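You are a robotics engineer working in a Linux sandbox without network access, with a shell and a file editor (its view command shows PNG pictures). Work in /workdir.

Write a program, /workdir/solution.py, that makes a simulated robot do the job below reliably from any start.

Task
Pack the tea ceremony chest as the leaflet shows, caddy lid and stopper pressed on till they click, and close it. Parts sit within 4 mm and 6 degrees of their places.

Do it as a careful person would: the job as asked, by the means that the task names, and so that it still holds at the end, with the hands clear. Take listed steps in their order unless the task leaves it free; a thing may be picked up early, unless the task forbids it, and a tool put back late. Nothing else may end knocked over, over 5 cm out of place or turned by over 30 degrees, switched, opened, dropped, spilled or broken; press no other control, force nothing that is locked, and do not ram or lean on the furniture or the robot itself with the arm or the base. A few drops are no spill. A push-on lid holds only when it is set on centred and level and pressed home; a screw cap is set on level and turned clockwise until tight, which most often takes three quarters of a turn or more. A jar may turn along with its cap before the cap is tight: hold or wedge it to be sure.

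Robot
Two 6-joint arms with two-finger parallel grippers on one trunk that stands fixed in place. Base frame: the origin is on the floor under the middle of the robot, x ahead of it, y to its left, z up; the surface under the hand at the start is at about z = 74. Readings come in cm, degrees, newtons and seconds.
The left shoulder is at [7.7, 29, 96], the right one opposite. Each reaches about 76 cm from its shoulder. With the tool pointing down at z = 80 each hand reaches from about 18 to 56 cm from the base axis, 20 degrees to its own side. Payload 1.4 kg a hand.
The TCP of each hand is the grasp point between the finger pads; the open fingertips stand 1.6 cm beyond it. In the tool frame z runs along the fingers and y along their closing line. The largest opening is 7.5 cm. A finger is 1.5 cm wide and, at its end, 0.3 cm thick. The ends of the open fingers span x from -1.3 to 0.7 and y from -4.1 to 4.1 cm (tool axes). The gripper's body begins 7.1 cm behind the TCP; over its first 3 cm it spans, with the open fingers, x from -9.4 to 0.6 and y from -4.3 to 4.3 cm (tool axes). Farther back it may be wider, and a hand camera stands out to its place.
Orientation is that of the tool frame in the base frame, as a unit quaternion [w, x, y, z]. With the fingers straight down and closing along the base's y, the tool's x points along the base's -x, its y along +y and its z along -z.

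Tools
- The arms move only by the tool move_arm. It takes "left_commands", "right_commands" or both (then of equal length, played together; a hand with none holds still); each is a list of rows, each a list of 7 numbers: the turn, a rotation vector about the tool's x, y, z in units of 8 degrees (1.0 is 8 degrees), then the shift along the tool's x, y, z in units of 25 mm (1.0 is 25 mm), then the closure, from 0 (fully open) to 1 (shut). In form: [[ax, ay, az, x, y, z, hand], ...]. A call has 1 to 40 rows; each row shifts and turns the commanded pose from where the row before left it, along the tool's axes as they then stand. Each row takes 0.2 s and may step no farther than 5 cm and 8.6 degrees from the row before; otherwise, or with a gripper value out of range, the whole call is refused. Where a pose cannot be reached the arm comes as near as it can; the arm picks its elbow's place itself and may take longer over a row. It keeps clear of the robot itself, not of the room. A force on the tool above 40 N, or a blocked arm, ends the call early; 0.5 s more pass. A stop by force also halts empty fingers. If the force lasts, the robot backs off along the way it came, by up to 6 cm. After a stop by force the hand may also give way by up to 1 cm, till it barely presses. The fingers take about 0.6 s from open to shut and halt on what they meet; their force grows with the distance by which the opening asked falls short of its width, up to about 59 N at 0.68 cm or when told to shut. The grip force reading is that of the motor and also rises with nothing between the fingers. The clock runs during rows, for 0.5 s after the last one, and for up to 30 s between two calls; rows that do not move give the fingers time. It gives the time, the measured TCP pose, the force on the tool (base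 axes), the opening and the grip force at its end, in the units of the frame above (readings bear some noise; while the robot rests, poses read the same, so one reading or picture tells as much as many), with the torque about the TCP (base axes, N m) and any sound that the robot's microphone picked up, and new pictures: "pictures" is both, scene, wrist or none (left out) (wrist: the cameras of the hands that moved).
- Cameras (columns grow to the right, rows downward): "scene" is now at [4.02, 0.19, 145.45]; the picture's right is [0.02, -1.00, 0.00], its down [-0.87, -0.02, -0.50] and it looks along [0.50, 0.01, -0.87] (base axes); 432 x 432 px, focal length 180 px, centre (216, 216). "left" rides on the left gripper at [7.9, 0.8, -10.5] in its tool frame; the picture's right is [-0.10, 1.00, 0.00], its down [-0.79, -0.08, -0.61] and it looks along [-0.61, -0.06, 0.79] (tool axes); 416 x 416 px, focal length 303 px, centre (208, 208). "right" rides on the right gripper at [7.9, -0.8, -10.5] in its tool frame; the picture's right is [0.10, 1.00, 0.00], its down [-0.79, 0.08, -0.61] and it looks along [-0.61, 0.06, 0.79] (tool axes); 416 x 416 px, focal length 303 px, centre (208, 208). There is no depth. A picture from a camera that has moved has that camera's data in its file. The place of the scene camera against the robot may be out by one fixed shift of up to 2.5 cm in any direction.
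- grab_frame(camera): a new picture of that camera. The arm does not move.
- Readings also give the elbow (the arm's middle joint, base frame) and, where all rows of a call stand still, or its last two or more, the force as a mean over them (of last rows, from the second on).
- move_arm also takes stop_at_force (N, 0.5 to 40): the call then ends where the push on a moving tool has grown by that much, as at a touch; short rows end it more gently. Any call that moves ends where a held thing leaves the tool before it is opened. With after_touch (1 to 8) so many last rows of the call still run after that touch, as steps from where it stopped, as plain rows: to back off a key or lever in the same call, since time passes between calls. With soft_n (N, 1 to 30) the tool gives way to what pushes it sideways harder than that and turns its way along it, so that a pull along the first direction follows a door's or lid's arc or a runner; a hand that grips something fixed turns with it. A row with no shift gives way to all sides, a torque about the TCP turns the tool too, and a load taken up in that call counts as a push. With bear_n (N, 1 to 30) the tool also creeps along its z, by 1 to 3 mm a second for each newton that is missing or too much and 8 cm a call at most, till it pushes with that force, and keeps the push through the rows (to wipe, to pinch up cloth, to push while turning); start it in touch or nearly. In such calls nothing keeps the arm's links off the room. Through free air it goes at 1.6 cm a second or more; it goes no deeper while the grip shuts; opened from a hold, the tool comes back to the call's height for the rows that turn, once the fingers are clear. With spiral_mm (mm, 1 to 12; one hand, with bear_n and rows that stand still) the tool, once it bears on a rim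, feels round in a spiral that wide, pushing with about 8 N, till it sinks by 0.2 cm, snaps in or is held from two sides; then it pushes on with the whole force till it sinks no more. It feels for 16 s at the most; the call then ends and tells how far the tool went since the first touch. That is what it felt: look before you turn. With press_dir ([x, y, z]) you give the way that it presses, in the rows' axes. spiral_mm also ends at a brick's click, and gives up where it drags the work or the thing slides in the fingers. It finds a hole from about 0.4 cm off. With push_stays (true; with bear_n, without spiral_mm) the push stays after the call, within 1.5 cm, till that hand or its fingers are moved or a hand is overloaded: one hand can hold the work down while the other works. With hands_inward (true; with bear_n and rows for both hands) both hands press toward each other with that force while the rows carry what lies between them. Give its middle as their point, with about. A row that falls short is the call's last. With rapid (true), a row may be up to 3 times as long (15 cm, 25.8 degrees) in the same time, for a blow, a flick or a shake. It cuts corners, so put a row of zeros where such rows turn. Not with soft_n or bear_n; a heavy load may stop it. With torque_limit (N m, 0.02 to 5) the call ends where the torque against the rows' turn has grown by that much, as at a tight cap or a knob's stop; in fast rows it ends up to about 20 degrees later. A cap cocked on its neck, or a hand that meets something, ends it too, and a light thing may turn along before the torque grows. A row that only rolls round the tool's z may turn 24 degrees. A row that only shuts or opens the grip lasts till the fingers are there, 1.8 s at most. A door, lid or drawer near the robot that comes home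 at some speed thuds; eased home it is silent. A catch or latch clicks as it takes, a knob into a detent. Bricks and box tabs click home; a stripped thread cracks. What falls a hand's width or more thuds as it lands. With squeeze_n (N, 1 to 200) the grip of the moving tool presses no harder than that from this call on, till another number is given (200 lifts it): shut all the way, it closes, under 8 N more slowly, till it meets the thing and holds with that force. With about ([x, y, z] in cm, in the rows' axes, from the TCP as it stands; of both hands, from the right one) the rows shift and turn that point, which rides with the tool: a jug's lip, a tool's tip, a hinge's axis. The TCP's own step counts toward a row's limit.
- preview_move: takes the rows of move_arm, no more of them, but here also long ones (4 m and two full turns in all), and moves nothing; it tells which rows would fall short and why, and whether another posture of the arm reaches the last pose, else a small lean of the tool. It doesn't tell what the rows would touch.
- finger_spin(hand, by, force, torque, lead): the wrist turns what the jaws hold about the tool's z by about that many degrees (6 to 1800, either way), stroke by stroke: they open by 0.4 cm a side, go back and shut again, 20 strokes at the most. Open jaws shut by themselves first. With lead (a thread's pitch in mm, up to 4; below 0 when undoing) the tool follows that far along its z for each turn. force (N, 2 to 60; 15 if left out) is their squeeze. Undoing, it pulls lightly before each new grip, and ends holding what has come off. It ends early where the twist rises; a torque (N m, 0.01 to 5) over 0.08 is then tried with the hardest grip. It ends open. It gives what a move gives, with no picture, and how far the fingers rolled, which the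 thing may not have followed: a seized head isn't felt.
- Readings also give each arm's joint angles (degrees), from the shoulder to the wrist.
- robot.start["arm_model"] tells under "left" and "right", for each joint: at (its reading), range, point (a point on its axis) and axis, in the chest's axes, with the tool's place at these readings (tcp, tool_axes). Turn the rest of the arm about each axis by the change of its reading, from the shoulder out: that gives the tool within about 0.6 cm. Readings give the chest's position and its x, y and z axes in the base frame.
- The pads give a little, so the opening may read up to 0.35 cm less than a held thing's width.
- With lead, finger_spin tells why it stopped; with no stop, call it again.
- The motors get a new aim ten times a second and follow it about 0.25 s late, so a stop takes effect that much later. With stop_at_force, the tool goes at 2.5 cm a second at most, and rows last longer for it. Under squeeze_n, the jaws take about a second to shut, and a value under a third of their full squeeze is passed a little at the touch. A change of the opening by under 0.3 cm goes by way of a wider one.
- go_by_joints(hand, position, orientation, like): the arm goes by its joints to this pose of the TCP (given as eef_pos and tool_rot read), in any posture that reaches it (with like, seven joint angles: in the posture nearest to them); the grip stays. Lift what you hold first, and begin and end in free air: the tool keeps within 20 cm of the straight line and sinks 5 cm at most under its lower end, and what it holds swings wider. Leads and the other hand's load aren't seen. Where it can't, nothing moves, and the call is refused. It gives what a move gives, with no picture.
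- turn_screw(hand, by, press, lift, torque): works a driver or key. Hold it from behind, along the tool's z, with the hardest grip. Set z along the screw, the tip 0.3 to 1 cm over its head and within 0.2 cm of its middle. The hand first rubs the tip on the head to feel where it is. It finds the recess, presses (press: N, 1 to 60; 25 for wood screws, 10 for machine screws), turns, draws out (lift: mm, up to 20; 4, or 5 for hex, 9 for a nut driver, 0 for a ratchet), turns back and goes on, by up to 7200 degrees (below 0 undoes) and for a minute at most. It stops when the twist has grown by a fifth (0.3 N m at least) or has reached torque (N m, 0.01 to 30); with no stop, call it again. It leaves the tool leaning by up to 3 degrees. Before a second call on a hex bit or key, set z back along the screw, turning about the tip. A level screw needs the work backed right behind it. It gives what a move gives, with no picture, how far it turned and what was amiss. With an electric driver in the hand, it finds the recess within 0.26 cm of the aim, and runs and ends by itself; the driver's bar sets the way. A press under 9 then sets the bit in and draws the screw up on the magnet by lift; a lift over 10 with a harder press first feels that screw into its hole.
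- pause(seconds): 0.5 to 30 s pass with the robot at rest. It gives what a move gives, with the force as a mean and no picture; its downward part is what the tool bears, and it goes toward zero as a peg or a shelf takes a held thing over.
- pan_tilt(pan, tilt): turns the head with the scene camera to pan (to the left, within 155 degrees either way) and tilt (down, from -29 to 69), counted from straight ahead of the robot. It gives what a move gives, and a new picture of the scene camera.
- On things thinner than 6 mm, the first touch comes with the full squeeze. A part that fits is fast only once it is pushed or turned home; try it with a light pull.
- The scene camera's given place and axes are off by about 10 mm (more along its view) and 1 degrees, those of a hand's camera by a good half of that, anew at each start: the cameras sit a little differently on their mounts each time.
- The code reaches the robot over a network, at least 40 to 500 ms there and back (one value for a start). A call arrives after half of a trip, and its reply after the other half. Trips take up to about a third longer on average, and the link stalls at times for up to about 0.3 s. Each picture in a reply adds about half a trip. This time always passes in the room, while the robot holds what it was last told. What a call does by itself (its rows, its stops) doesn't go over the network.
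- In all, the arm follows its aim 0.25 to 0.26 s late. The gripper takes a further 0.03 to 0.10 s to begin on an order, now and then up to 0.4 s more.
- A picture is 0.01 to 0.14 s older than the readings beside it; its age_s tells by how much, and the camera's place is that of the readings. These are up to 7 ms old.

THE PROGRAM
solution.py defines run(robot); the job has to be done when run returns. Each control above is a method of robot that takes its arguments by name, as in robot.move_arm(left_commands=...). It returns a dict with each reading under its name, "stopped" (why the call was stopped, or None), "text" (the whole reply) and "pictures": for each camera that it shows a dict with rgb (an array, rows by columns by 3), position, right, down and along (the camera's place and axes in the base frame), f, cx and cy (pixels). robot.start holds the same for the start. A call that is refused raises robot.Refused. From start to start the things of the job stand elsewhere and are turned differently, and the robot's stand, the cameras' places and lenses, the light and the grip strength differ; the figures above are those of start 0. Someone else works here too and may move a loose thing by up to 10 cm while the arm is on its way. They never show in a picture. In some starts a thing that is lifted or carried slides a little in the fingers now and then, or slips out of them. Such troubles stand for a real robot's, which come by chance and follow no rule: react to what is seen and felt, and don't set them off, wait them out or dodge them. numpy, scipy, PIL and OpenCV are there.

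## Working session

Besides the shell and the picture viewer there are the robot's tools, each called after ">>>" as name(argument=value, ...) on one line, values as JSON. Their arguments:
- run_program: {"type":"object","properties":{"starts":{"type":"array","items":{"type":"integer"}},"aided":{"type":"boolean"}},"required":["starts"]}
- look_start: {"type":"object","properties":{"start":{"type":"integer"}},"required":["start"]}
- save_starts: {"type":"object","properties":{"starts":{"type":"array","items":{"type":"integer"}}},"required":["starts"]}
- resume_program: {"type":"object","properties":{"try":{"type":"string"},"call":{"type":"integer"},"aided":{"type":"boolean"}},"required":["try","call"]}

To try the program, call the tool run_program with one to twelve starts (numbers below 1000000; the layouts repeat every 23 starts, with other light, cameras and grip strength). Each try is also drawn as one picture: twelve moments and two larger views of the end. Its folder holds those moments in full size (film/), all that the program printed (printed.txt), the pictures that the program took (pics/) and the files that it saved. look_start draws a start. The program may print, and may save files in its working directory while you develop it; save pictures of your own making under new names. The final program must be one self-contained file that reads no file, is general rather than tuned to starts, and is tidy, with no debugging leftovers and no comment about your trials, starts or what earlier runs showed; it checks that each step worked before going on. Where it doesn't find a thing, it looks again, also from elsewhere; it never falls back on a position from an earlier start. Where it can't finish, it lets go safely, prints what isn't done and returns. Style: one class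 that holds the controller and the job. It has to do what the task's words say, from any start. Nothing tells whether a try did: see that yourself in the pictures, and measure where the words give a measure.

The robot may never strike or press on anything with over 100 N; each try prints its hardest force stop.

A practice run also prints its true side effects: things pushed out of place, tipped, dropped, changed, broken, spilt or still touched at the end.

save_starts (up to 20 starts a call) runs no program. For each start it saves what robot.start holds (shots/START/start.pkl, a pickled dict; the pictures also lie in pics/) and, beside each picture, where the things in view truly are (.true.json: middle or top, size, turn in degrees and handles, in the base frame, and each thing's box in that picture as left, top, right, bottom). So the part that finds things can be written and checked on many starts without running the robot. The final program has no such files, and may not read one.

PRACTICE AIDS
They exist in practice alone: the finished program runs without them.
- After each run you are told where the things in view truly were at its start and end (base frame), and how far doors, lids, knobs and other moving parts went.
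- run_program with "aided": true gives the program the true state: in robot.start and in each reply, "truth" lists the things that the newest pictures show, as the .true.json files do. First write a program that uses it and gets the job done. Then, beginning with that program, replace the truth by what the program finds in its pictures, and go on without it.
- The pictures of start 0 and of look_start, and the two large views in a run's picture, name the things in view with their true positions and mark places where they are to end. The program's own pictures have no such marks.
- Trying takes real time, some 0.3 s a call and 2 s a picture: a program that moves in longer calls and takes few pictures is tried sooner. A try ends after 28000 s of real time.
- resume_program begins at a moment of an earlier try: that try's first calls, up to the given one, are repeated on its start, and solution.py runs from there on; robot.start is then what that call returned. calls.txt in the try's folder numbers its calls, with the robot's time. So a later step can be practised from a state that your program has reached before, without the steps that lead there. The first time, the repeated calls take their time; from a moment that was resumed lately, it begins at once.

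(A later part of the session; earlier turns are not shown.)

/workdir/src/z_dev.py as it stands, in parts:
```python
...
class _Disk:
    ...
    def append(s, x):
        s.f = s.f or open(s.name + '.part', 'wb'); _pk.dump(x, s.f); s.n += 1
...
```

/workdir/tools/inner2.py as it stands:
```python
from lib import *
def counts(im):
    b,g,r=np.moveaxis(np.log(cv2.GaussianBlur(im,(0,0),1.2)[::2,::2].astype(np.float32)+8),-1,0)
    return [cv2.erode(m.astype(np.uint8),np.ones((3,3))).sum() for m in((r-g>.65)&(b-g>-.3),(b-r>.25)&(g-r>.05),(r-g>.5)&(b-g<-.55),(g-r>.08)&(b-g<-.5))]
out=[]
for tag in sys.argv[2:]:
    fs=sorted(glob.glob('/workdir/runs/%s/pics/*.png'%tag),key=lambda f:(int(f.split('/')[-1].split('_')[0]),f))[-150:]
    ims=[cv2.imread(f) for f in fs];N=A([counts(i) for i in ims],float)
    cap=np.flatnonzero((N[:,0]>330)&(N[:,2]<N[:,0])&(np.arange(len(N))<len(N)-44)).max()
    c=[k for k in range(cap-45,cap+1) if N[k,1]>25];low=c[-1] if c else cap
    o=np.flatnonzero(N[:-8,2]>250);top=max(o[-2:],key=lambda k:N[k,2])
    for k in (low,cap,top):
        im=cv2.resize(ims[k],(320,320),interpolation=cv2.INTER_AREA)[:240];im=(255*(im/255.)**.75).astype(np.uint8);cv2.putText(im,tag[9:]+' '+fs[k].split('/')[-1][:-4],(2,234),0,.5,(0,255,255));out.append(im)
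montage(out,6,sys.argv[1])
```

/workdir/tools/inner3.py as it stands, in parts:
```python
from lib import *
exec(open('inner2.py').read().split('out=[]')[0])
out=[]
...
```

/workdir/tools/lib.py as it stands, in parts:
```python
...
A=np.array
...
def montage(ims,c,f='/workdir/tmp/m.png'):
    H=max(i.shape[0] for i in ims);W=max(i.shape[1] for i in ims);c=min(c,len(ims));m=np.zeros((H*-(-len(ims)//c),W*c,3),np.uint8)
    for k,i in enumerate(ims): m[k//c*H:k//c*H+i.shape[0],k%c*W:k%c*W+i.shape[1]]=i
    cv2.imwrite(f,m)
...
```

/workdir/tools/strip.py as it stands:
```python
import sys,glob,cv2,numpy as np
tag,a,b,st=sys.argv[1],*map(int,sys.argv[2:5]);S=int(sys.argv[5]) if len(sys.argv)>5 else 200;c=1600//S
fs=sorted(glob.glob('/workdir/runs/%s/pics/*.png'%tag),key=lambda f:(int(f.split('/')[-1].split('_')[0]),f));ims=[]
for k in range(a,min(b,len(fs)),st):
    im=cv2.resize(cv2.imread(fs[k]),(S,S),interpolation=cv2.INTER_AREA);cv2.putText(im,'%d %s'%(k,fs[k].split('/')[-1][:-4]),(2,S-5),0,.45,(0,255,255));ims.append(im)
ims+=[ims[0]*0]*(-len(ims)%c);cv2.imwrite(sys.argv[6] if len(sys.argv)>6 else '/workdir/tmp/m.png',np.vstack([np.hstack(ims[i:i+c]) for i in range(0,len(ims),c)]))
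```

View /workdir/tmp/in3.png

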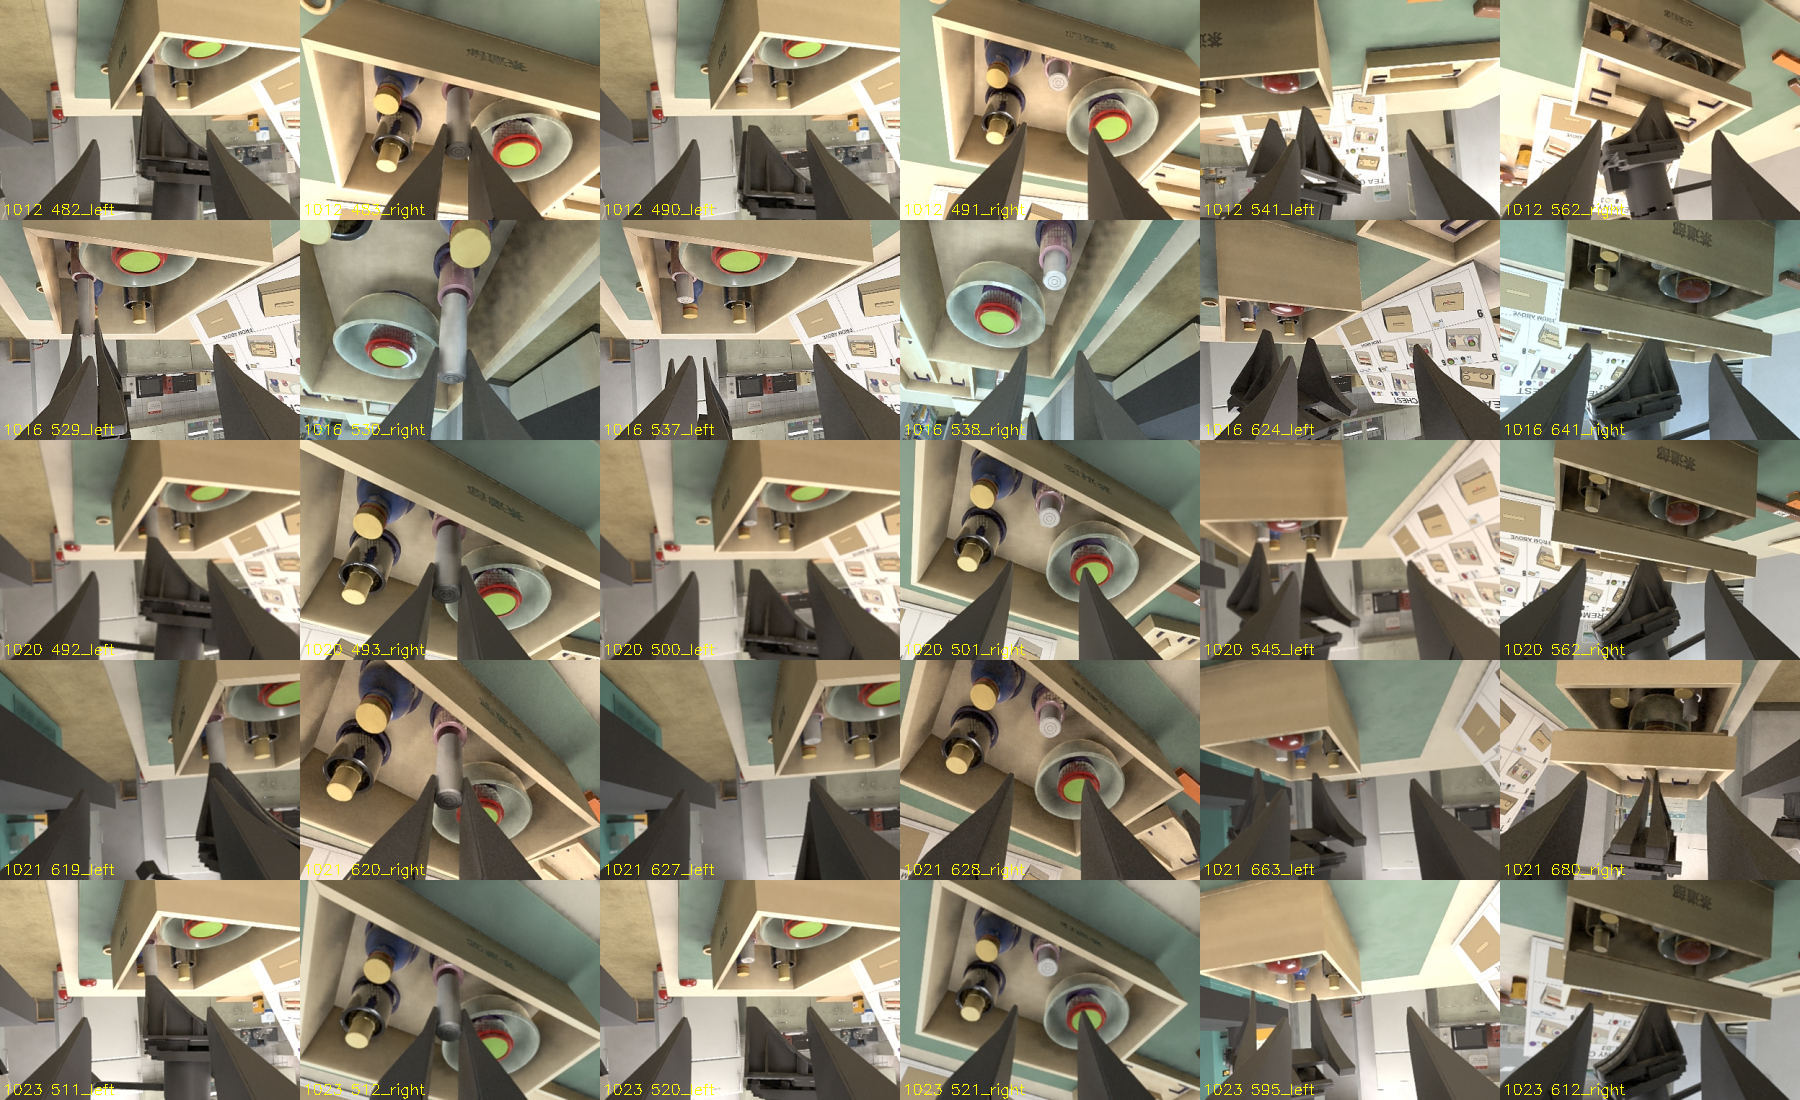

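```bash
cd /workdir/tools; ls ../runs/039_start1015/pics/*.png | wc -l; python strip.py 039_start1015 121 281 4 200 /workdir/tmp/s.png
```

```text
353
```

View /workdir/tmp/s.png

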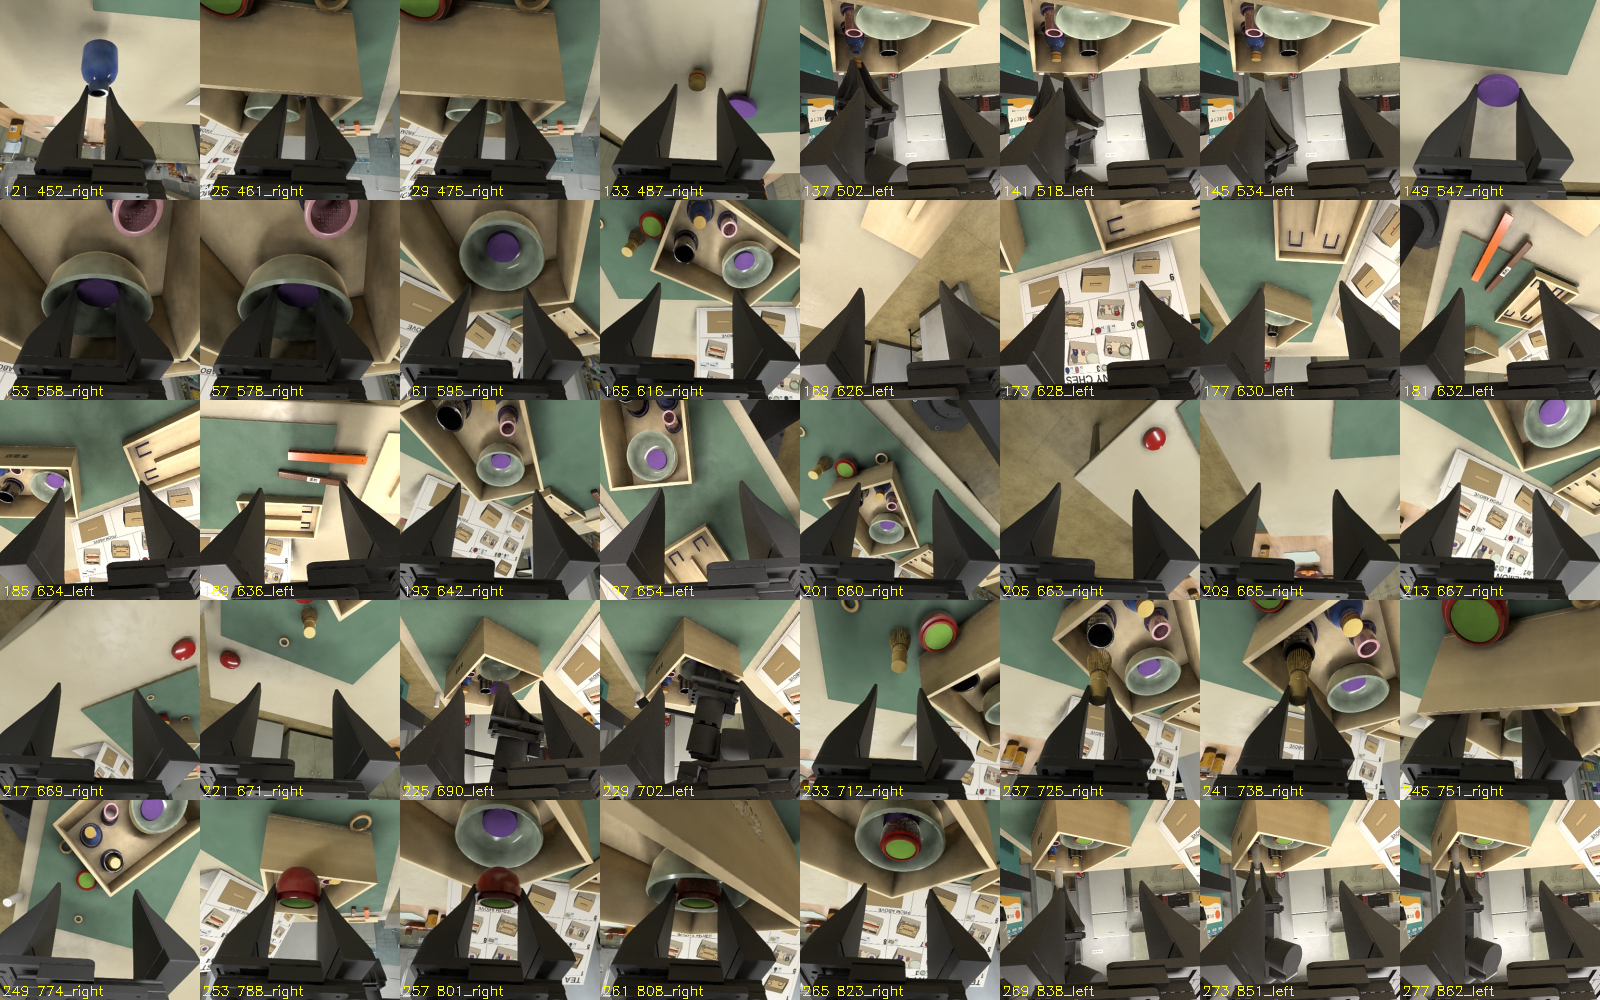

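```bash
cd /workdir; cmp solution.py runs/039_start1012/solution.py && echo same
```

```text
same
```

>>> run_program(starts=[1024,1025,1026,1027,1028,1029,1030,1031,1032,1033,1034])

```text
start 1024: the program ran to its end; ended at 1203 s after 791 calls; force stops 0; side effects: none; picture: runs/040_start1024/film.png
truly, at the start (base frame, cm): tea chest middle [57.6, -13.8, 79.3], turned -91.0 degrees; matcha bowl middle [55.4, -33.3, 77.8], turned -91.0 degrees; purple pad middle [59.8, -46.9, 75.4], turned -14.0 degrees; red caddy middle [43.2, -31.7, 76.6], turned 175.0 degrees; black tube middle [70.4, -50.3, 76.0], turned -99.0 degrees; bamboo whisk middle [39.9, -56.9, 75.2], turned 164.0 degrees; blue sweets jar middle [47.6, -56.2, 76.5], turned 46.0 degrees; pink holder middle [31.4, 19.5, 76.0], turned -116.0 degrees; linen roll middle [34.9, -32.2, 78.0], turned 55.0 degrees; upper tier middle [58.3, 11.3, 76.6], turned -91.0 degrees; scoop case middle [46.6, 8.9, 75.8], turned -98.0 degrees; folded hand fan middle [38.3, 12.7, 75.8], turned -91.0 degrees; chest lid middle [39.6, -13.4, 76.3], turned -91.0 degrees; caddy lid middle [47.4, -44.0, 76.0], turned 125.0 degrees; straw stopper middle [35.2, -51.5, 75.1], turned 29.0 degrees; green work board middle [49.1, -13.6, 74.9], turned -91.0 degrees
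truly, at the end (base frame, cm): tea chest middle [41.1, -12.0, 79.3], turned -92.0 degrees; upper tier middle [41.1, -12.0, 84.6], turned -92.0 degrees; chest lid middle [41.1, -12.0, 86.9], turned -92.0 degrees; green work board middle [49.1, -13.6, 74.9], turned -91.0 degrees
The tube is in: 1.0 mm, 1.0 degrees off.
The bowl is in: 1.1 mm, 0.7 degrees off.
The holder is in: 0.7 mm, 1.0 degrees off.
The jar is in: 1.2 mm, 0.8 degrees off.
The stopper is in: 1.7 mm, 0.3 degrees off.
The pad is in: 1.3 mm, 1.0 degrees off.
Trying again: the whisk is blocked from this side
The whisk is in: 0.4 mm, 1.0 degrees off.
The caddy is in: 1.2 mm, 0.6 degrees off.
The linen is in: 1.2 mm, 1.3 degrees off.
The cap is in: 1.8 mm, 1.9 degrees off.
The tier is in: 1.7 mm, 0.1 degrees off.
The fan is in: 3.1 mm, 1.1 degrees off.
The case is in: 1.4 mm, 0.4 degrees off.
The lid is in: 0.9 mm, 0.3 degrees off.
The chest is packed and closed.

start 1025: the program ran to its end; ended at 1192 s after 724 calls; force stops 0; side effects: none; picture: runs/040_start1025/film.png
truly, at the start (base frame, cm): tea chest middle [53.0, 2.0, 79.3], turned -90.0 degrees; matcha bowl middle [51.3, -17.5, 77.8], turned -90.0 degrees; purple pad middle [61.3, -25.1, 75.4], turned -166.0 degrees; red caddy middle [50.4, -27.5, 76.6], turned 82.0 degrees; black tube middle [63.2, -36.3, 76.9], turned -174.0 degrees; bamboo whisk middle [37.3, -36.7, 77.4], turned -38.0 degrees; blue sweets jar middle [34.3, -19.3, 77.5], turned 22.0 degrees; pink holder middle [39.6, 27.0, 77.0], turned 178.0 degrees; linen roll middle [26.1, -21.7, 77.0], turned -97.0 degrees; upper tier middle [53.0, 27.2, 76.6], turned -90.0 degrees; scoop case middle [39.7, 39.2, 75.8], turned -95.0 degrees; folded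 hand fan middle [31.2, 33.4, 75.8], turned -103.0 degrees; chest lid middle [35.0, 2.0, 76.3], turned -90.0 degrees; caddy lid middle [47.1, -43.1, 75.0], turned 10.0 degrees; straw stopper middle [37.7, -28.9, 76.1], turned 83.0 degrees; green work board middle [44.5, 2.0, 74.9], turned -90.0 degrees
truly, at the end (base frame, cm): tea chest middle [39.6, -1.0, 79.3], turned -90.0 degrees; upper tier middle [39.6, -1.1, 84.6], turned -90.0 degrees; chest lid middle [39.6, -1.2, 86.9], turned -90.0 degrees; green work board middle [44.5, 2.0, 74.9], turned -90.0 degrees
The tube is in: 0.4 mm, 2.0 degrees off.
The bowl is in: 0.8 mm, 0.4 degrees off.
The holder is in: 1.5 mm, 0.3 degrees off.
The jar is in: 0.7 mm, 1.5 degrees off.
The stopper is in: 0.7 mm, 2.4 degrees off.
The pad is in: 1.2 mm, 0.1 degrees off.
The whisk is in: 1.2 mm, 0.7 degrees off.
The caddy is in: 0.3 mm, 0.4 degrees off.
The linen is in: 0.8 mm, 1.1 degrees off.
Trying again: the cap is not where it was
The cap is in: 0.9 mm, 0.9 degrees off.
The tier is in: 1.5 mm, 0.2 degrees off.
The fan is in: 1.5 mm, 0.6 degrees off.
The case is in: 0.7 mm, 2.8 degrees off.
The lid is in: 1.1 mm, 0.4 degrees off.
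The chest is packed and closed.

start 1026: the program ran to its end; ended at 1232 s after 785 calls; force stops 0; side effects: none; picture: runs/040_start1026/film.png
truly, at the start (base frame, cm): tea chest middle [58.0, -8.0, 79.3], turned -90.0 degrees; matcha bowl middle [56.3, -27.5, 77.8], turned -90.0 degrees; purple pad middle [32.9, -45.6, 75.2], turned -91.0 degrees; red caddy middle [45.8, -25.0, 76.6], turned -90.0 degrees; black tube middle [71.6, -43.6, 76.0], turned 91.0 degrees; bamboo whisk middle [32.6, -31.5, 78.4], turned -15.0 degrees; blue sweets jar middle [43.6, -32.9, 77.5], turned 4.0 degrees; pink holder middle [46.0, 8.0, 77.0], turned -90.0 degrees; linen roll middle [39.5, -49.4, 77.0], turned 101.0 degrees; upper tier middle [58.0, 17.2, 76.6], turned -90.0 degrees; scoop case middle [45.5, 19.5, 75.8], turned -90.0 degrees; folded hand fan middle [34.4, 30.1, 75.7], turned -107.0 degrees; chest lid middle [40.0, -8.0, 76.3], turned -90.0 degrees; caddy lid middle [64.1, -51.2, 75.0], turned -121.0 degrees; straw stopper middle [65.6, -36.1, 76.1], turned 39.0 degrees; green work board middle [49.5, -8.0, 74.9], turned -90.0 degrees
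truly, at the end (base frame, cm): tea chest middle [39.1, -6.2, 79.3], turned -91.0 degrees; upper tier middle [39.1, -6.3, 84.6], turned -91.0 degrees; chest lid middle [39.1, -6.4, 86.9], turned -91.0 degrees; green work board middle [49.5, -8.0, 74.9], turned -90.0 degrees
Trying again: the lid is not where it was
The tube is in: 1.1 mm, 0.2 degrees off.
Trying again: the bowl slipped out of the fingers
The bowl is in: 1.1 mm, 0.5 degrees off.
The holder is in: 0.5 mm, 0.6 degrees off.
The jar is in: 1.3 mm, 0.7 degrees off.
The stopper is in: 0.6 mm, 0.1 degrees off.
The pad is in: 1.4 mm, 1.0 degrees off.
The whisk is in: 0.4 mm, 0.5 degrees off.
The caddy is in: 0.8 mm, 0.8 degrees off.
The linen is in: 1.5 mm, 1.9 degrees off.
The cap is in: 2.0 mm, 0.2 degrees off.
The tier is in: 0.4 mm, 0.2 degrees off.
The fan is in: 0.9 mm, 0.6 degrees off.
The case is in: 0.9 mm, 1.2 degrees off.
The lid is in: 1.0 mm, 0.1 degrees off.
The chest is packed and closed.

start 1027: the program ran to its end; ended at 1250 s after 752 calls; force stops 0; side effects: none; picture: runs/040_start1027/film.png
truly, at the start (base frame, cm): tea chest middle [58.0, 7.0, 79.3], turned -90.0 degrees; matcha bowl middle [56.3, -12.5, 77.8], turned -90.0 degrees; purple pad middle [54.6, -34.1, 74.4], turned -154.0 degrees; red caddy middle [46.6, -17.6, 76.6], turned 65.0 degrees; black tube middle [34.7, -32.5, 76.9], turned -46.0 degrees; bamboo whisk middle [72.7, -26.3, 75.2], turned 98.0 degrees; blue sweets jar middle [47.4, -34.3, 75.9], turned -180.0 degrees; pink holder middle [38.3, 21.5, 77.0], turned -16.0 degrees; linen roll middle [63.4, -18.1, 78.0], turned 83.0 degrees; upper tier middle [58.0, 32.2, 76.6], turned -90.0 degrees; scoop case middle [46.1,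 44.3, 75.8], turned -94.0 degrees; folded hand fan middle [38.0, 33.0, 75.8], turned -90.0 degrees; chest lid middle [40.0, 7.0, 76.3], turned -90.0 degrees; caddy lid middle [31.7, -16.4, 75.8], turned -164.0 degrees; straw stopper middle [38.9, -20.6, 76.1], turned -94.0 degrees; green work board middle [49.5, 7.0, 74.9], turned -90.0 degrees
truly, at the end (base frame, cm): tea chest middle [42.2, 4.2, 79.3], turned -89.0 degrees; upper tier middle [42.2, 4.2, 84.6], turned -89.0 degrees; chest lid middle [42.2, 4.3, 86.9], turned -89.0 degrees; green work board middle [49.5, 7.0, 74.9], turned -90.0 degrees
Trying again: the tube is not where it was
The tube is in: 0.8 mm, 0.3 degrees off.
The bowl is in: 1.3 mm, 0.6 degrees off.
The holder is in: 0.8 mm, 0.7 degrees off.
The jar is in: 0.7 mm, 1.1 degrees off.
The stopper is in: 2.6 mm, 0.4 degrees off.
The pad is in: 1.2 mm, 0.2 degrees off.
Trying again: the whisk is not where it was
The whisk is in: 1.2 mm, 0.7 degrees off.
Trying again: the caddy is not where it was
The caddy is in: 1.2 mm, 1.1 degrees off.
The linen is in: 0.7 mm, 0.4 degrees off.
The cap is in: 1.9 mm, 1.1 degrees off.
The tier is in: 0.4 mm, 0.2 degrees off.
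The fan is in: 0.8 mm, 0.4 degrees off.
The case is in: 1.8 mm, 0.3 degrees off.
The lid is in: 0.9 mm, 0.2 degrees off.
The chest is packed and closed.

start 1028: the program ran to its end; ended at 1023 s after 685 calls; force stops 0; side effects: none; picture: runs/040_start1028/film.png
truly, at the start (base frame, cm): tea chest middle [58.0, -3.0, 79.3], turned -90.0 degrees; matcha bowl middle [60.2, -22.1, 77.8], turned -55.0 degrees; purple pad middle [60.8, -43.5, 74.4], turned 179.0 degrees; red caddy middle [46.9, -19.0, 76.6], turned -54.0 degrees; black tube middle [43.7, -45.4, 76.5], turned 27.0 degrees; bamboo whisk middle [38.7, -27.2, 78.4], turned 119.0 degrees; blue sweets jar middle [34.3, -17.9, 77.5], turned -115.0 degrees; pink holder middle [46.0, 11.4, 77.0], turned -59.0 degrees; linen roll middle [54.4, -46.5, 77.0], turned -100.0 degrees; upper tier middle [58.0, 22.2, 76.6], turned -90.0 degrees; scoop case middle [45.5, 24.5, 75.8], turned -90.0 degrees; folded hand fan middle [36.8, 20.8, 75.8], turned 121.0 degrees; chest lid middle [40.0, -3.0, 76.3], turned -90.0 degrees; caddy lid middle [67.7, -40.5, 75.5], turned 157.0 degrees; straw stopper middle [56.8, -37.1, 76.1], turned -34.0 degrees; green work board middle [49.5, -3.0, 74.9], turned -90.0 degrees
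truly, at the end (base frame, cm): tea chest middle [40.6, -2.1, 79.3], turned -91.0 degrees; upper tier middle [40.6, -2.1, 84.6], turned -91.0 degrees; chest lid middle [40.6, -2.1, 86.9], turned -91.0 degrees; green work board middle [49.5, -3.0, 74.9], turned -90.0 degrees
The tube is in: 1.3 mm, 1.3 degrees off.
The bowl is in: 0.8 mm, 0.9 degrees off.
The holder is in: 1.6 mm, 0.5 degrees off.
The jar is in: 1.6 mm, 0.6 degrees off.
The stopper is in: 1.7 mm, 0.3 degrees off.
The pad is in: 1.2 mm, 0.3 degrees off.
The whisk is in: 1.5 mm, 1.0 degrees off.
The caddy is in: 0.6 mm, 0.3 degrees off.
Trying again: the linen is not where it was
The linen is in: 1.0 mm, 0.3 degrees off.
The cap is in: 1.9 mm, 0.5 degrees off.
The tier is in: 1.3 mm, 0.3 degrees off.
The fan is in: 1.6 mm, 1.2 degrees off.
The case is in: 1.8 mm, 1.1 degrees off.
The lid is in: 1.0 mm, 0.2 degrees off.
The chest is packed and closed.

start 1029: the program ran to its end; ended at 971 s after 385 calls; force stops 0; side effects: none; picture: runs/040_start1029/film.png
truly, at the start (base frame, cm): tea chest middle [58.0, 7.0, 79.3], turned -90.0 degrees; matcha bowl middle [56.3, -12.5, 77.8], turned -90.0 degrees; purple pad middle [63.8, -28.2, 75.4], turned -160.0 degrees; red caddy middle [45.0, -10.6, 76.6], turned 154.0 degrees; black tube middle [32.9, -22.2, 77.5], turned -1.0 degrees; bamboo whisk middle [61.4, -20.4, 78.4], turned 81.0 degrees; blue sweets jar middle [30.8, -11.3, 77.0], turned 82.0 degrees; pink holder middle [30.4, 36.5, 75.3], turned -88.0 degrees; linen roll middle [34.5, -33.7, 74.9], turned 0.0 degrees; upper tier middle [58.0, 32.2, 76.6], turned -90.0 degrees; scoop case middle [45.5, 34.5, 75.8], turned -90.0 degrees; folded hand fan middle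 [38.0, 33.0, 75.8], turned -90.0 degrees; chest lid middle [40.0, 7.0, 76.3], turned -90.0 degrees; caddy lid middle [39.0, -37.9, 75.0], turned 148.0 degrees; straw stopper middle [54.5, -29.2, 76.1], turned -117.0 degrees; green work board middle [49.5, 7.0, 74.9], turned -90.0 degrees
truly, at the end (base frame, cm): tea chest middle [41.4, 4.3, 79.3], turned -89.0 degrees; matcha bowl middle [41.5, 9.6, 78.4], turned -67.0 degrees; purple pad middle [63.8, -28.2, 75.4], turned -160.0 degrees; red caddy middle [45.0, -10.6, 76.6], turned 154.0 degrees; black tube middle [44.8, -2.3, 78.1], turned -6.0 degrees; bamboo whisk middle [61.4, -20.4, 78.4], turned 81.0 degrees; pink holder middle [37.4, 2.4, 77.6], turned -156.0 degrees; linen roll middle [34.5, -33.7, 74.9], turned 0.0 degrees; upper tier middle [58.0, 32.2, 76.6], turned -90.0 degrees; scoop case middle [45.5, 34.5, 75.8], turned -90.0 degrees; folded hand fan middle [38.0, 33.0, 75.8], turned -90.0 degrees; chest lid middle [38.5, 61.8, 75.3], turned 0.0 degrees; caddy lid middle [39.0, -37.9, 75.0], turned 148.0 degrees; green work board middle [49.5, 7.0, 74.9], turned -90.0 degrees
The tube is in: 1.5 mm, 0.3 degrees off.
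The bowl is in: 1.7 mm, 0.9 degrees off.
The holder is in: 1.4 mm, 1.1 degrees off.
Trying again: the jar slipped out of the fingers
Trying again: the jar is nowhere to be seen
Trying again: the jar is nowhere to be seen
Trying again: the jar is nowhere to be seen
Trying again: the jar is nowhere to be seen
Trying again: the jar is nowhere to be seen
Trying again: the jar is nowhere to be seen
Trying again: the jar is nowhere to be seen
Stopped: the jar could not be brought to its place.  Not done: jar, stopper, pad, whisk, caddy, linen, cap, tier, fan, case, lid.

start 1030: the program ran to its end; ended at 1022 s after 674 calls; force stops 0; side effects: none; picture: runs/040_start1030/film.png
truly, at the start (base frame, cm): tea chest middle [53.0, -3.0, 79.3], turned -90.0 degrees; matcha bowl middle [51.3, -22.5, 77.8], turned -90.0 degrees; purple pad middle [61.4, -39.6, 75.4], turned -31.0 degrees; red caddy middle [40.8, -20.0, 76.6], turned -90.0 degrees; black tube middle [29.0, -44.1, 76.5], turned -113.0 degrees; bamboo whisk middle [44.7, -43.6, 77.4], turned 103.0 degrees; blue sweets jar middle [31.8, -33.8, 77.5], turned 166.0 degrees; pink holder middle [27.9, 29.3, 77.0], turned -71.0 degrees; linen roll middle [46.1, -33.1, 78.0], turned -160.0 degrees; upper tier middle [53.0, 22.2, 76.6], turned -90.0 degrees; scoop case middle [41.5, 20.8, 75.8], turned 88.0 degrees; folded hand fan middle [36.1, 19.0, 75.8], turned -91.0 degrees; chest lid middle [35.0, -3.0, 76.3], turned -90.0 degrees; caddy lid middle [69.4, -28.7, 75.0], turned 15.0 degrees; straw stopper middle [36.5, -36.9, 76.1], turned -85.0 degrees; green work board middle [44.5, -3.0, 74.9], turned -90.0 degrees
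truly, at the end (base frame, cm): tea chest middle [40.4, -2.1, 79.3], turned -90.0 degrees; upper tier middle [40.4, -2.1, 84.6], turned -90.0 degrees; chest lid middle [40.4, -2.2, 86.9], turned -90.0 degrees; green work board middle [44.5, -3.0, 74.9], turned -90.0 degrees
The tube is in: 1.3 mm, 0.5 degrees off.
The bowl is in: 1.1 mm, 1.0 degrees off.
The holder is in: 0.6 mm, 0.3 degrees off.
The jar is in: 1.2 mm, 0.7 degrees off.
The stopper is in: 1.1 mm, 1.5 degrees off.
The pad is in: 1.4 mm, 2.2 degrees off.
The whisk is in: 1.2 mm, 1.1 degrees off.
The caddy is in: 0.3 mm, 0.8 degrees off.
The linen is in: 1.2 mm, 0.8 degrees off.
The cap is in: 3.6 mm, 0.5 degrees off.
The tier is in: 0.5 mm, 0.1 degrees off.
The fan is in: 1.6 mm, 0.6 degrees off.
The case is in: 0.4 mm, 0.8 degrees off.
The lid is in: 0.9 mm, 0.2 degrees off.
The chest is packed and closed.

start 1031: the program ran to its end; ended at 1207 s after 684 calls; force stops 0; side effects: none; picture: runs/040_start1031/film.png
truly, at the start (base frame, cm): tea chest middle [53.0, 2.0, 79.3], turned -90.0 degrees; matcha bowl middle [60.7, -38.7, 76.8], turned -40.0 degrees; purple pad middle [57.3, -27.4, 75.4], turned -179.0 degrees; red caddy middle [33.7, -23.4, 76.6], turned 32.0 degrees; black tube middle [34.7, -38.2, 76.5], turned -48.0 degrees; bamboo whisk middle [25.7, -34.8, 77.4], turned -102.0 degrees; blue sweets jar middle [55.2, -17.9, 77.5], turned 180.0 degrees; pink holder middle [28.0, 24.7, 77.0], turned -166.0 degrees; linen roll middle [45.7, -17.1, 78.0], turned 163.0 degrees; upper tier middle [53.0, 27.2, 76.6], turned -90.0 degrees; scoop case middle [40.5, 29.5, 75.8], turned -90.0 degrees; folded hand fan middle [33.0, 28.0, 75.8], turned -90.0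 degrees; chest lid middle [35.0, 2.0, 76.3], turned -90.0 degrees; caddy lid middle [48.5, -41.0, 75.0], turned 113.0 degrees; straw stopper middle [47.8, -13.8, 76.1], turned -80.0 degrees; green work board middle [44.5, 2.0, 74.9], turned -90.0 degrees
truly, at the end (base frame, cm): tea chest middle [41.4, -0.2, 79.3], turned -89.0 degrees; upper tier middle [41.4, -0.2, 84.6], turned -89.0 degrees; chest lid middle [41.3, -0.2, 86.9], turned -89.0 degrees; green work board middle [44.5, 2.0, 74.9], turned -90.0 degrees
Trying again: the chest is not where it was
The tube is in: 1.6 mm, 1.0 degrees off.
The bowl is in: 0.8 mm, 0.7 degrees off.
The holder is in: 0.8 mm, 0.7 degrees off.
The jar is in: 1.3 mm, 1.6 degrees off.
The stopper is in: 0.3 mm, 0.5 degrees off.
The pad is in: 1.1 mm, 1.4 degrees off.
The whisk is in: 2.1 mm, 0.6 degrees off.
The caddy is in: 0.7 mm, 0.8 degrees off.
The linen is in: 1.6 mm, 1.2 degrees off.
The cap is in: 1.4 mm, 1.1 degrees off.
The tier is in: 1.6 mm, 0.2 degrees off.
The fan is in: 1.4 mm, 1.8 degrees off.
The case is in: 0.8 mm, 0.7 degrees off.
The lid is in: 0.9 mm, 0.2 degrees off.
The chest is packed and closed.

start 1032: the program ran to its end; ended at 1280 s after 722 calls; force stops 0; side effects: none; picture: runs/040_start1032/film.png
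truly, at the start (base frame, cm): tea chest middle [57.4, -2.6, 79.3], turned -90.0 degrees; matcha bowl middle [55.7, -22.1, 77.8], turned -90.0 degrees; purple pad middle [51.3, -33.3, 75.4], turned -76.0 degrees; red caddy middle [41.4, -20.8, 76.6], turned 110.0 degrees; black tube middle [37.8, -37.8, 77.5], turned -15.0 degrees; bamboo whisk middle [34.0, -17.7, 78.4], turned -176.0 degrees; pink holder middle [33.0, 28.2, 77.0], turned 136.0 degrees; linen roll middle [51.3, -43.5, 74.9], turned -180.0 degrees; upper tier middle [57.4, 22.6, 76.6], turned -90.0 degrees; scoop case middle [45.7, 28.3, 75.8], turned -85.0 degrees; folded hand fan middle [41.4, 25.5, 75.8], turned -93.0 degrees; chest lid middle [39.4, -2.6, 76.3], turned -90.0 degrees; caddy lid middle [41.5, -46.8, 75.0], turned -89.0 degrees; straw stopper middle [34.1, -28.3, 76.1], turned 44.0 degrees; green work board middle [48.9, -2.6, 74.9], turned -90.0 degrees
truly, at the end (base frame, cm): tea chest middle [39.8, -2.9, 79.3], turned -91.0 degrees; upper tier middle [39.9, -2.9, 84.6], turned -91.0 degrees; chest lid middle [39.9, -3.0, 86.9], turned -91.0 degrees; green work board middle [48.9, -2.6, 74.9], turned -90.0 degrees
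The tube is in: 1.8 mm, 0.4 degrees off.
The bowl is in: 1.0 mm, 0.8 degrees off.
The holder is in: 0.4 mm, 0.6 degrees off.
The jar is in: 2.3 mm, 0.2 degrees off.
The stopper is in: 2.0 mm, 0.4 degrees off.
The pad is in: 1.1 mm, 1.8 degrees off.
The whisk is in: 0.6 mm, 1.4 degrees off.
The caddy is in: 0.8 mm, 0.6 degrees off.
Trying again: the linen is blocked from this side
Trying again: the linen is blocked from this side
The linen is in: 1.4 mm, 3.3 degrees off.
Trying again: the cap is not where it was
The cap is in: 1.6 mm, 1.2 degrees off.
The tier is in: 1.7 mm, 0.1 degrees off.
The fan is in: 1.2 mm, 1.4 degrees off.
The case is in: 0.8 mm, 0.8 degrees off.
The lid is in: 0.7 mm, 0.2 degrees off.
The chest is packed and closed.

start 1033: the program ran to its end; ended at 1216 s after 750 calls; force stops 0; side effects: none; picture: runs/040_start1033/film.png
truly, at the start (base frame, cm): tea chest middle [58.0, -3.0, 79.3], turned -90.0 degrees; matcha bowl middle [69.3, -30.7, 76.8], turned 99.0 degrees; purple pad middle [56.2, -19.4, 75.4], turned 89.0 degrees; red caddy middle [45.8, -20.0, 76.6], turned -90.0 degrees; black tube middle [56.3, -33.0, 77.5], turned 32.0 degrees; bamboo whisk middle [43.3, -45.2, 77.4], turned 138.0 degrees; blue sweets jar middle [33.6, -27.4, 77.5], turned 57.0 degrees; pink holder middle [32.9, 21.2, 77.0], turned 69.0 degrees; linen roll middle [62.2, -20.9, 78.0], turned 78.0 degrees; upper tier middle [58.0, 22.2, 76.6], turned -90.0 degrees; scoop case middle [45.5, 24.5, 75.8], turned -90.0 degrees; folded hand fan middle [39.8, 20.6, 75.8], turned 106.0 degrees; chest lid middle [40.0, -3.0, 76.3], turned -90.0 degrees; caddy lid middle [59.9, -50.9, 75.0], turned 94.0 degrees; straw stopper middle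 [41.7, -39.2, 76.1], turned -33.0 degrees; green work board middle [49.5, -3.0, 74.9], turned -90.0 degrees
truly, at the end (base frame, cm): tea chest middle [40.5, -1.5, 79.3], turned -91.0 degrees; upper tier middle [40.4, -1.6, 84.6], turned -91.0 degrees; chest lid middle [40.4, -1.6, 86.9], turned -90.0 degrees; green work board middle [49.5, -3.0, 74.9], turned -90.0 degrees
The tube is in: 0.8 mm, 0.5 degrees off.
The bowl is in: 0.5 mm, 0.5 degrees off.
The holder is in: 1.1 mm, 0.4 degrees off.
The jar is in: 1.1 mm, 0.5 degrees off.
The stopper is in: 2.4 mm, 0.5 degrees off.
The pad is in: 1.0 mm, 0.8 degrees off.
The whisk is in: 1.7 mm, 0.8 degrees off.
The caddy is in: 0.4 mm, 0.7 degrees off.
The linen is in: 1.4 mm, 0.4 degrees off.
The cap is in: 1.7 mm, 1.5 degrees off.
The tier is in: 1.3 mm, 0.1 degrees off.
The fan is in: 1.1 mm, 0.5 degrees off.
Trying again: the case is not where it was
The case is in: 1.3 mm, 0.5 degrees off.
The lid is in: 1.0 mm, 0.1 degrees off.
The chest is packed and closed.

start 1034: the program ran to its end; ended at 1035 s after 702 calls; force stops 0; side effects: none; picture: runs/040_start1034/film.png
truly, at the start (base frame, cm): tea chest middle [58.0, 7.0, 79.3], turned -90.0 degrees; matcha bowl middle [46.8, -12.6, 77.8], turned -79.0 degrees; purple pad middle [58.0, -37.3, 74.4], turned 119.0 degrees; red caddy middle [50.5, -22.1, 76.6], turned 101.0 degrees; black tube middle [57.1, -27.5, 77.5], turned -172.0 degrees; bamboo whisk middle [40.1, -31.7, 77.4], turned -148.0 degrees; blue sweets jar middle [33.3, -24.7, 77.5], turned -93.0 degrees; pink holder middle [46.0, 23.0, 77.0], turned -90.0 degrees; linen roll middle [66.0, -9.4, 78.0], turned 53.0 degrees; upper tier middle [58.0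, 32.2, 76.6], turned -90.0 degrees; scoop case middle [45.5, 34.5, 75.8], turned -90.0 degrees; folded hand fan middle [38.1, 37.0, 75.8], turned -75.0 degrees; chest lid middle [40.0, 7.0, 76.3], turned -90.0 degrees; caddy lid middle [67.0, -21.9, 75.9], turned 169.0 degrees; straw stopper middle [38.3, -13.2, 76.1], turned 77.0 degrees; green work board middle [49.5, 7.0, 74.9], turned -90.0 degrees
truly, at the end (base frame, cm): tea chest middle [37.7, 4.1, 79.3], turned -89.0 degrees; upper tier middle [37.7, 4.1, 84.6], turned -89.0 degrees; chest lid middle [37.7, 4.0, 86.9], turned -89.0 degrees; green work board middle [49.5, 7.0, 74.9], turned -90.0 degrees
The tube is in: 0.9 mm, 0.5 degrees off.
The bowl is in: 0.8 mm, 0.8 degrees off.
The holder is in: 0.9 mm, 1.3 degrees off.
The jar is in: 0.6 mm, 0.7 degrees off.
The stopper is in: 1.5 mm, 0.3 degrees off.
The pad is in: 1.2 mm, 0.6 degrees off.
The whisk is in: 1.6 mm, 1.3 degrees off.
The caddy is in: 0.3 mm, 0.6 degrees off.
The linen is in: 1.1 mm, 0.5 degrees off.
The cap is in: 2.3 mm, 1.6 degrees off.
The tier is in: 1.5 mm, 0.2 degrees off.
The fan is in: 1.0 mm, 1.9 degrees off.
The case is in: 1.1 mm, 1.0 degrees off.
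The lid is in: 1.1 mm, 0.2 degrees off.
The chest is packed and closed.
```

```bash
cd /workdir/tools; cat > inner4.py <<'E'
from lib import *
exec(open('inner2.py').read().split('out=[]')[0])
out=[]
for tag in sys.argv[2:]:
    fs=sorted(glob.glob('/workdir/runs/%s/pics/*.png'%tag),key=lambda f:(int(f.split('/')[-1].split('_')[0]),f))[-170:]
    ims=[cv2.imread(f) for f in fs];N=A([counts(i) for i in ims],float)
    cap=np.flatnonzero((N[:,0]>330)&(N[:,2]<N[:,0])&(np.arange(len(N))<len(N)-44)).max()
    k=max(k for k in range(5,cap) if N[k-5:k+1,0].max()<200 and N[k-5:k+1,3].max()>20 and N[k-1:k+1,3].max()>10)
    o=np.flatnonzero(N[:-8,2]>250);top=max(o[-2:],key=lambda k:N[k,2])
    for k in (k,cap,top):
        im=cv2.resize(ims[k],(320,320),interpolation=cv2.INTER_AREA)[:220];im=(255*(im/255.)**.75).astype(np.uint8);cv2.putText(im,tag[9:]+' '+fs[k].split('/')[-1][:-4],(2,214),0,.5,(0,255,255));out.append(im)
montage(out,6,sys.argv[1])
E
rm -f ../tmp/in4.png ../tmp/s.png; python inner4.py /workdir/tmp/in4.png 040_start10{24,25,26,27,28,30,31,32,33,34} && echo ok; python strip.py 040_start1029 76 108 1 200 /workdir/tmp/s.png
```

```text
ok
```

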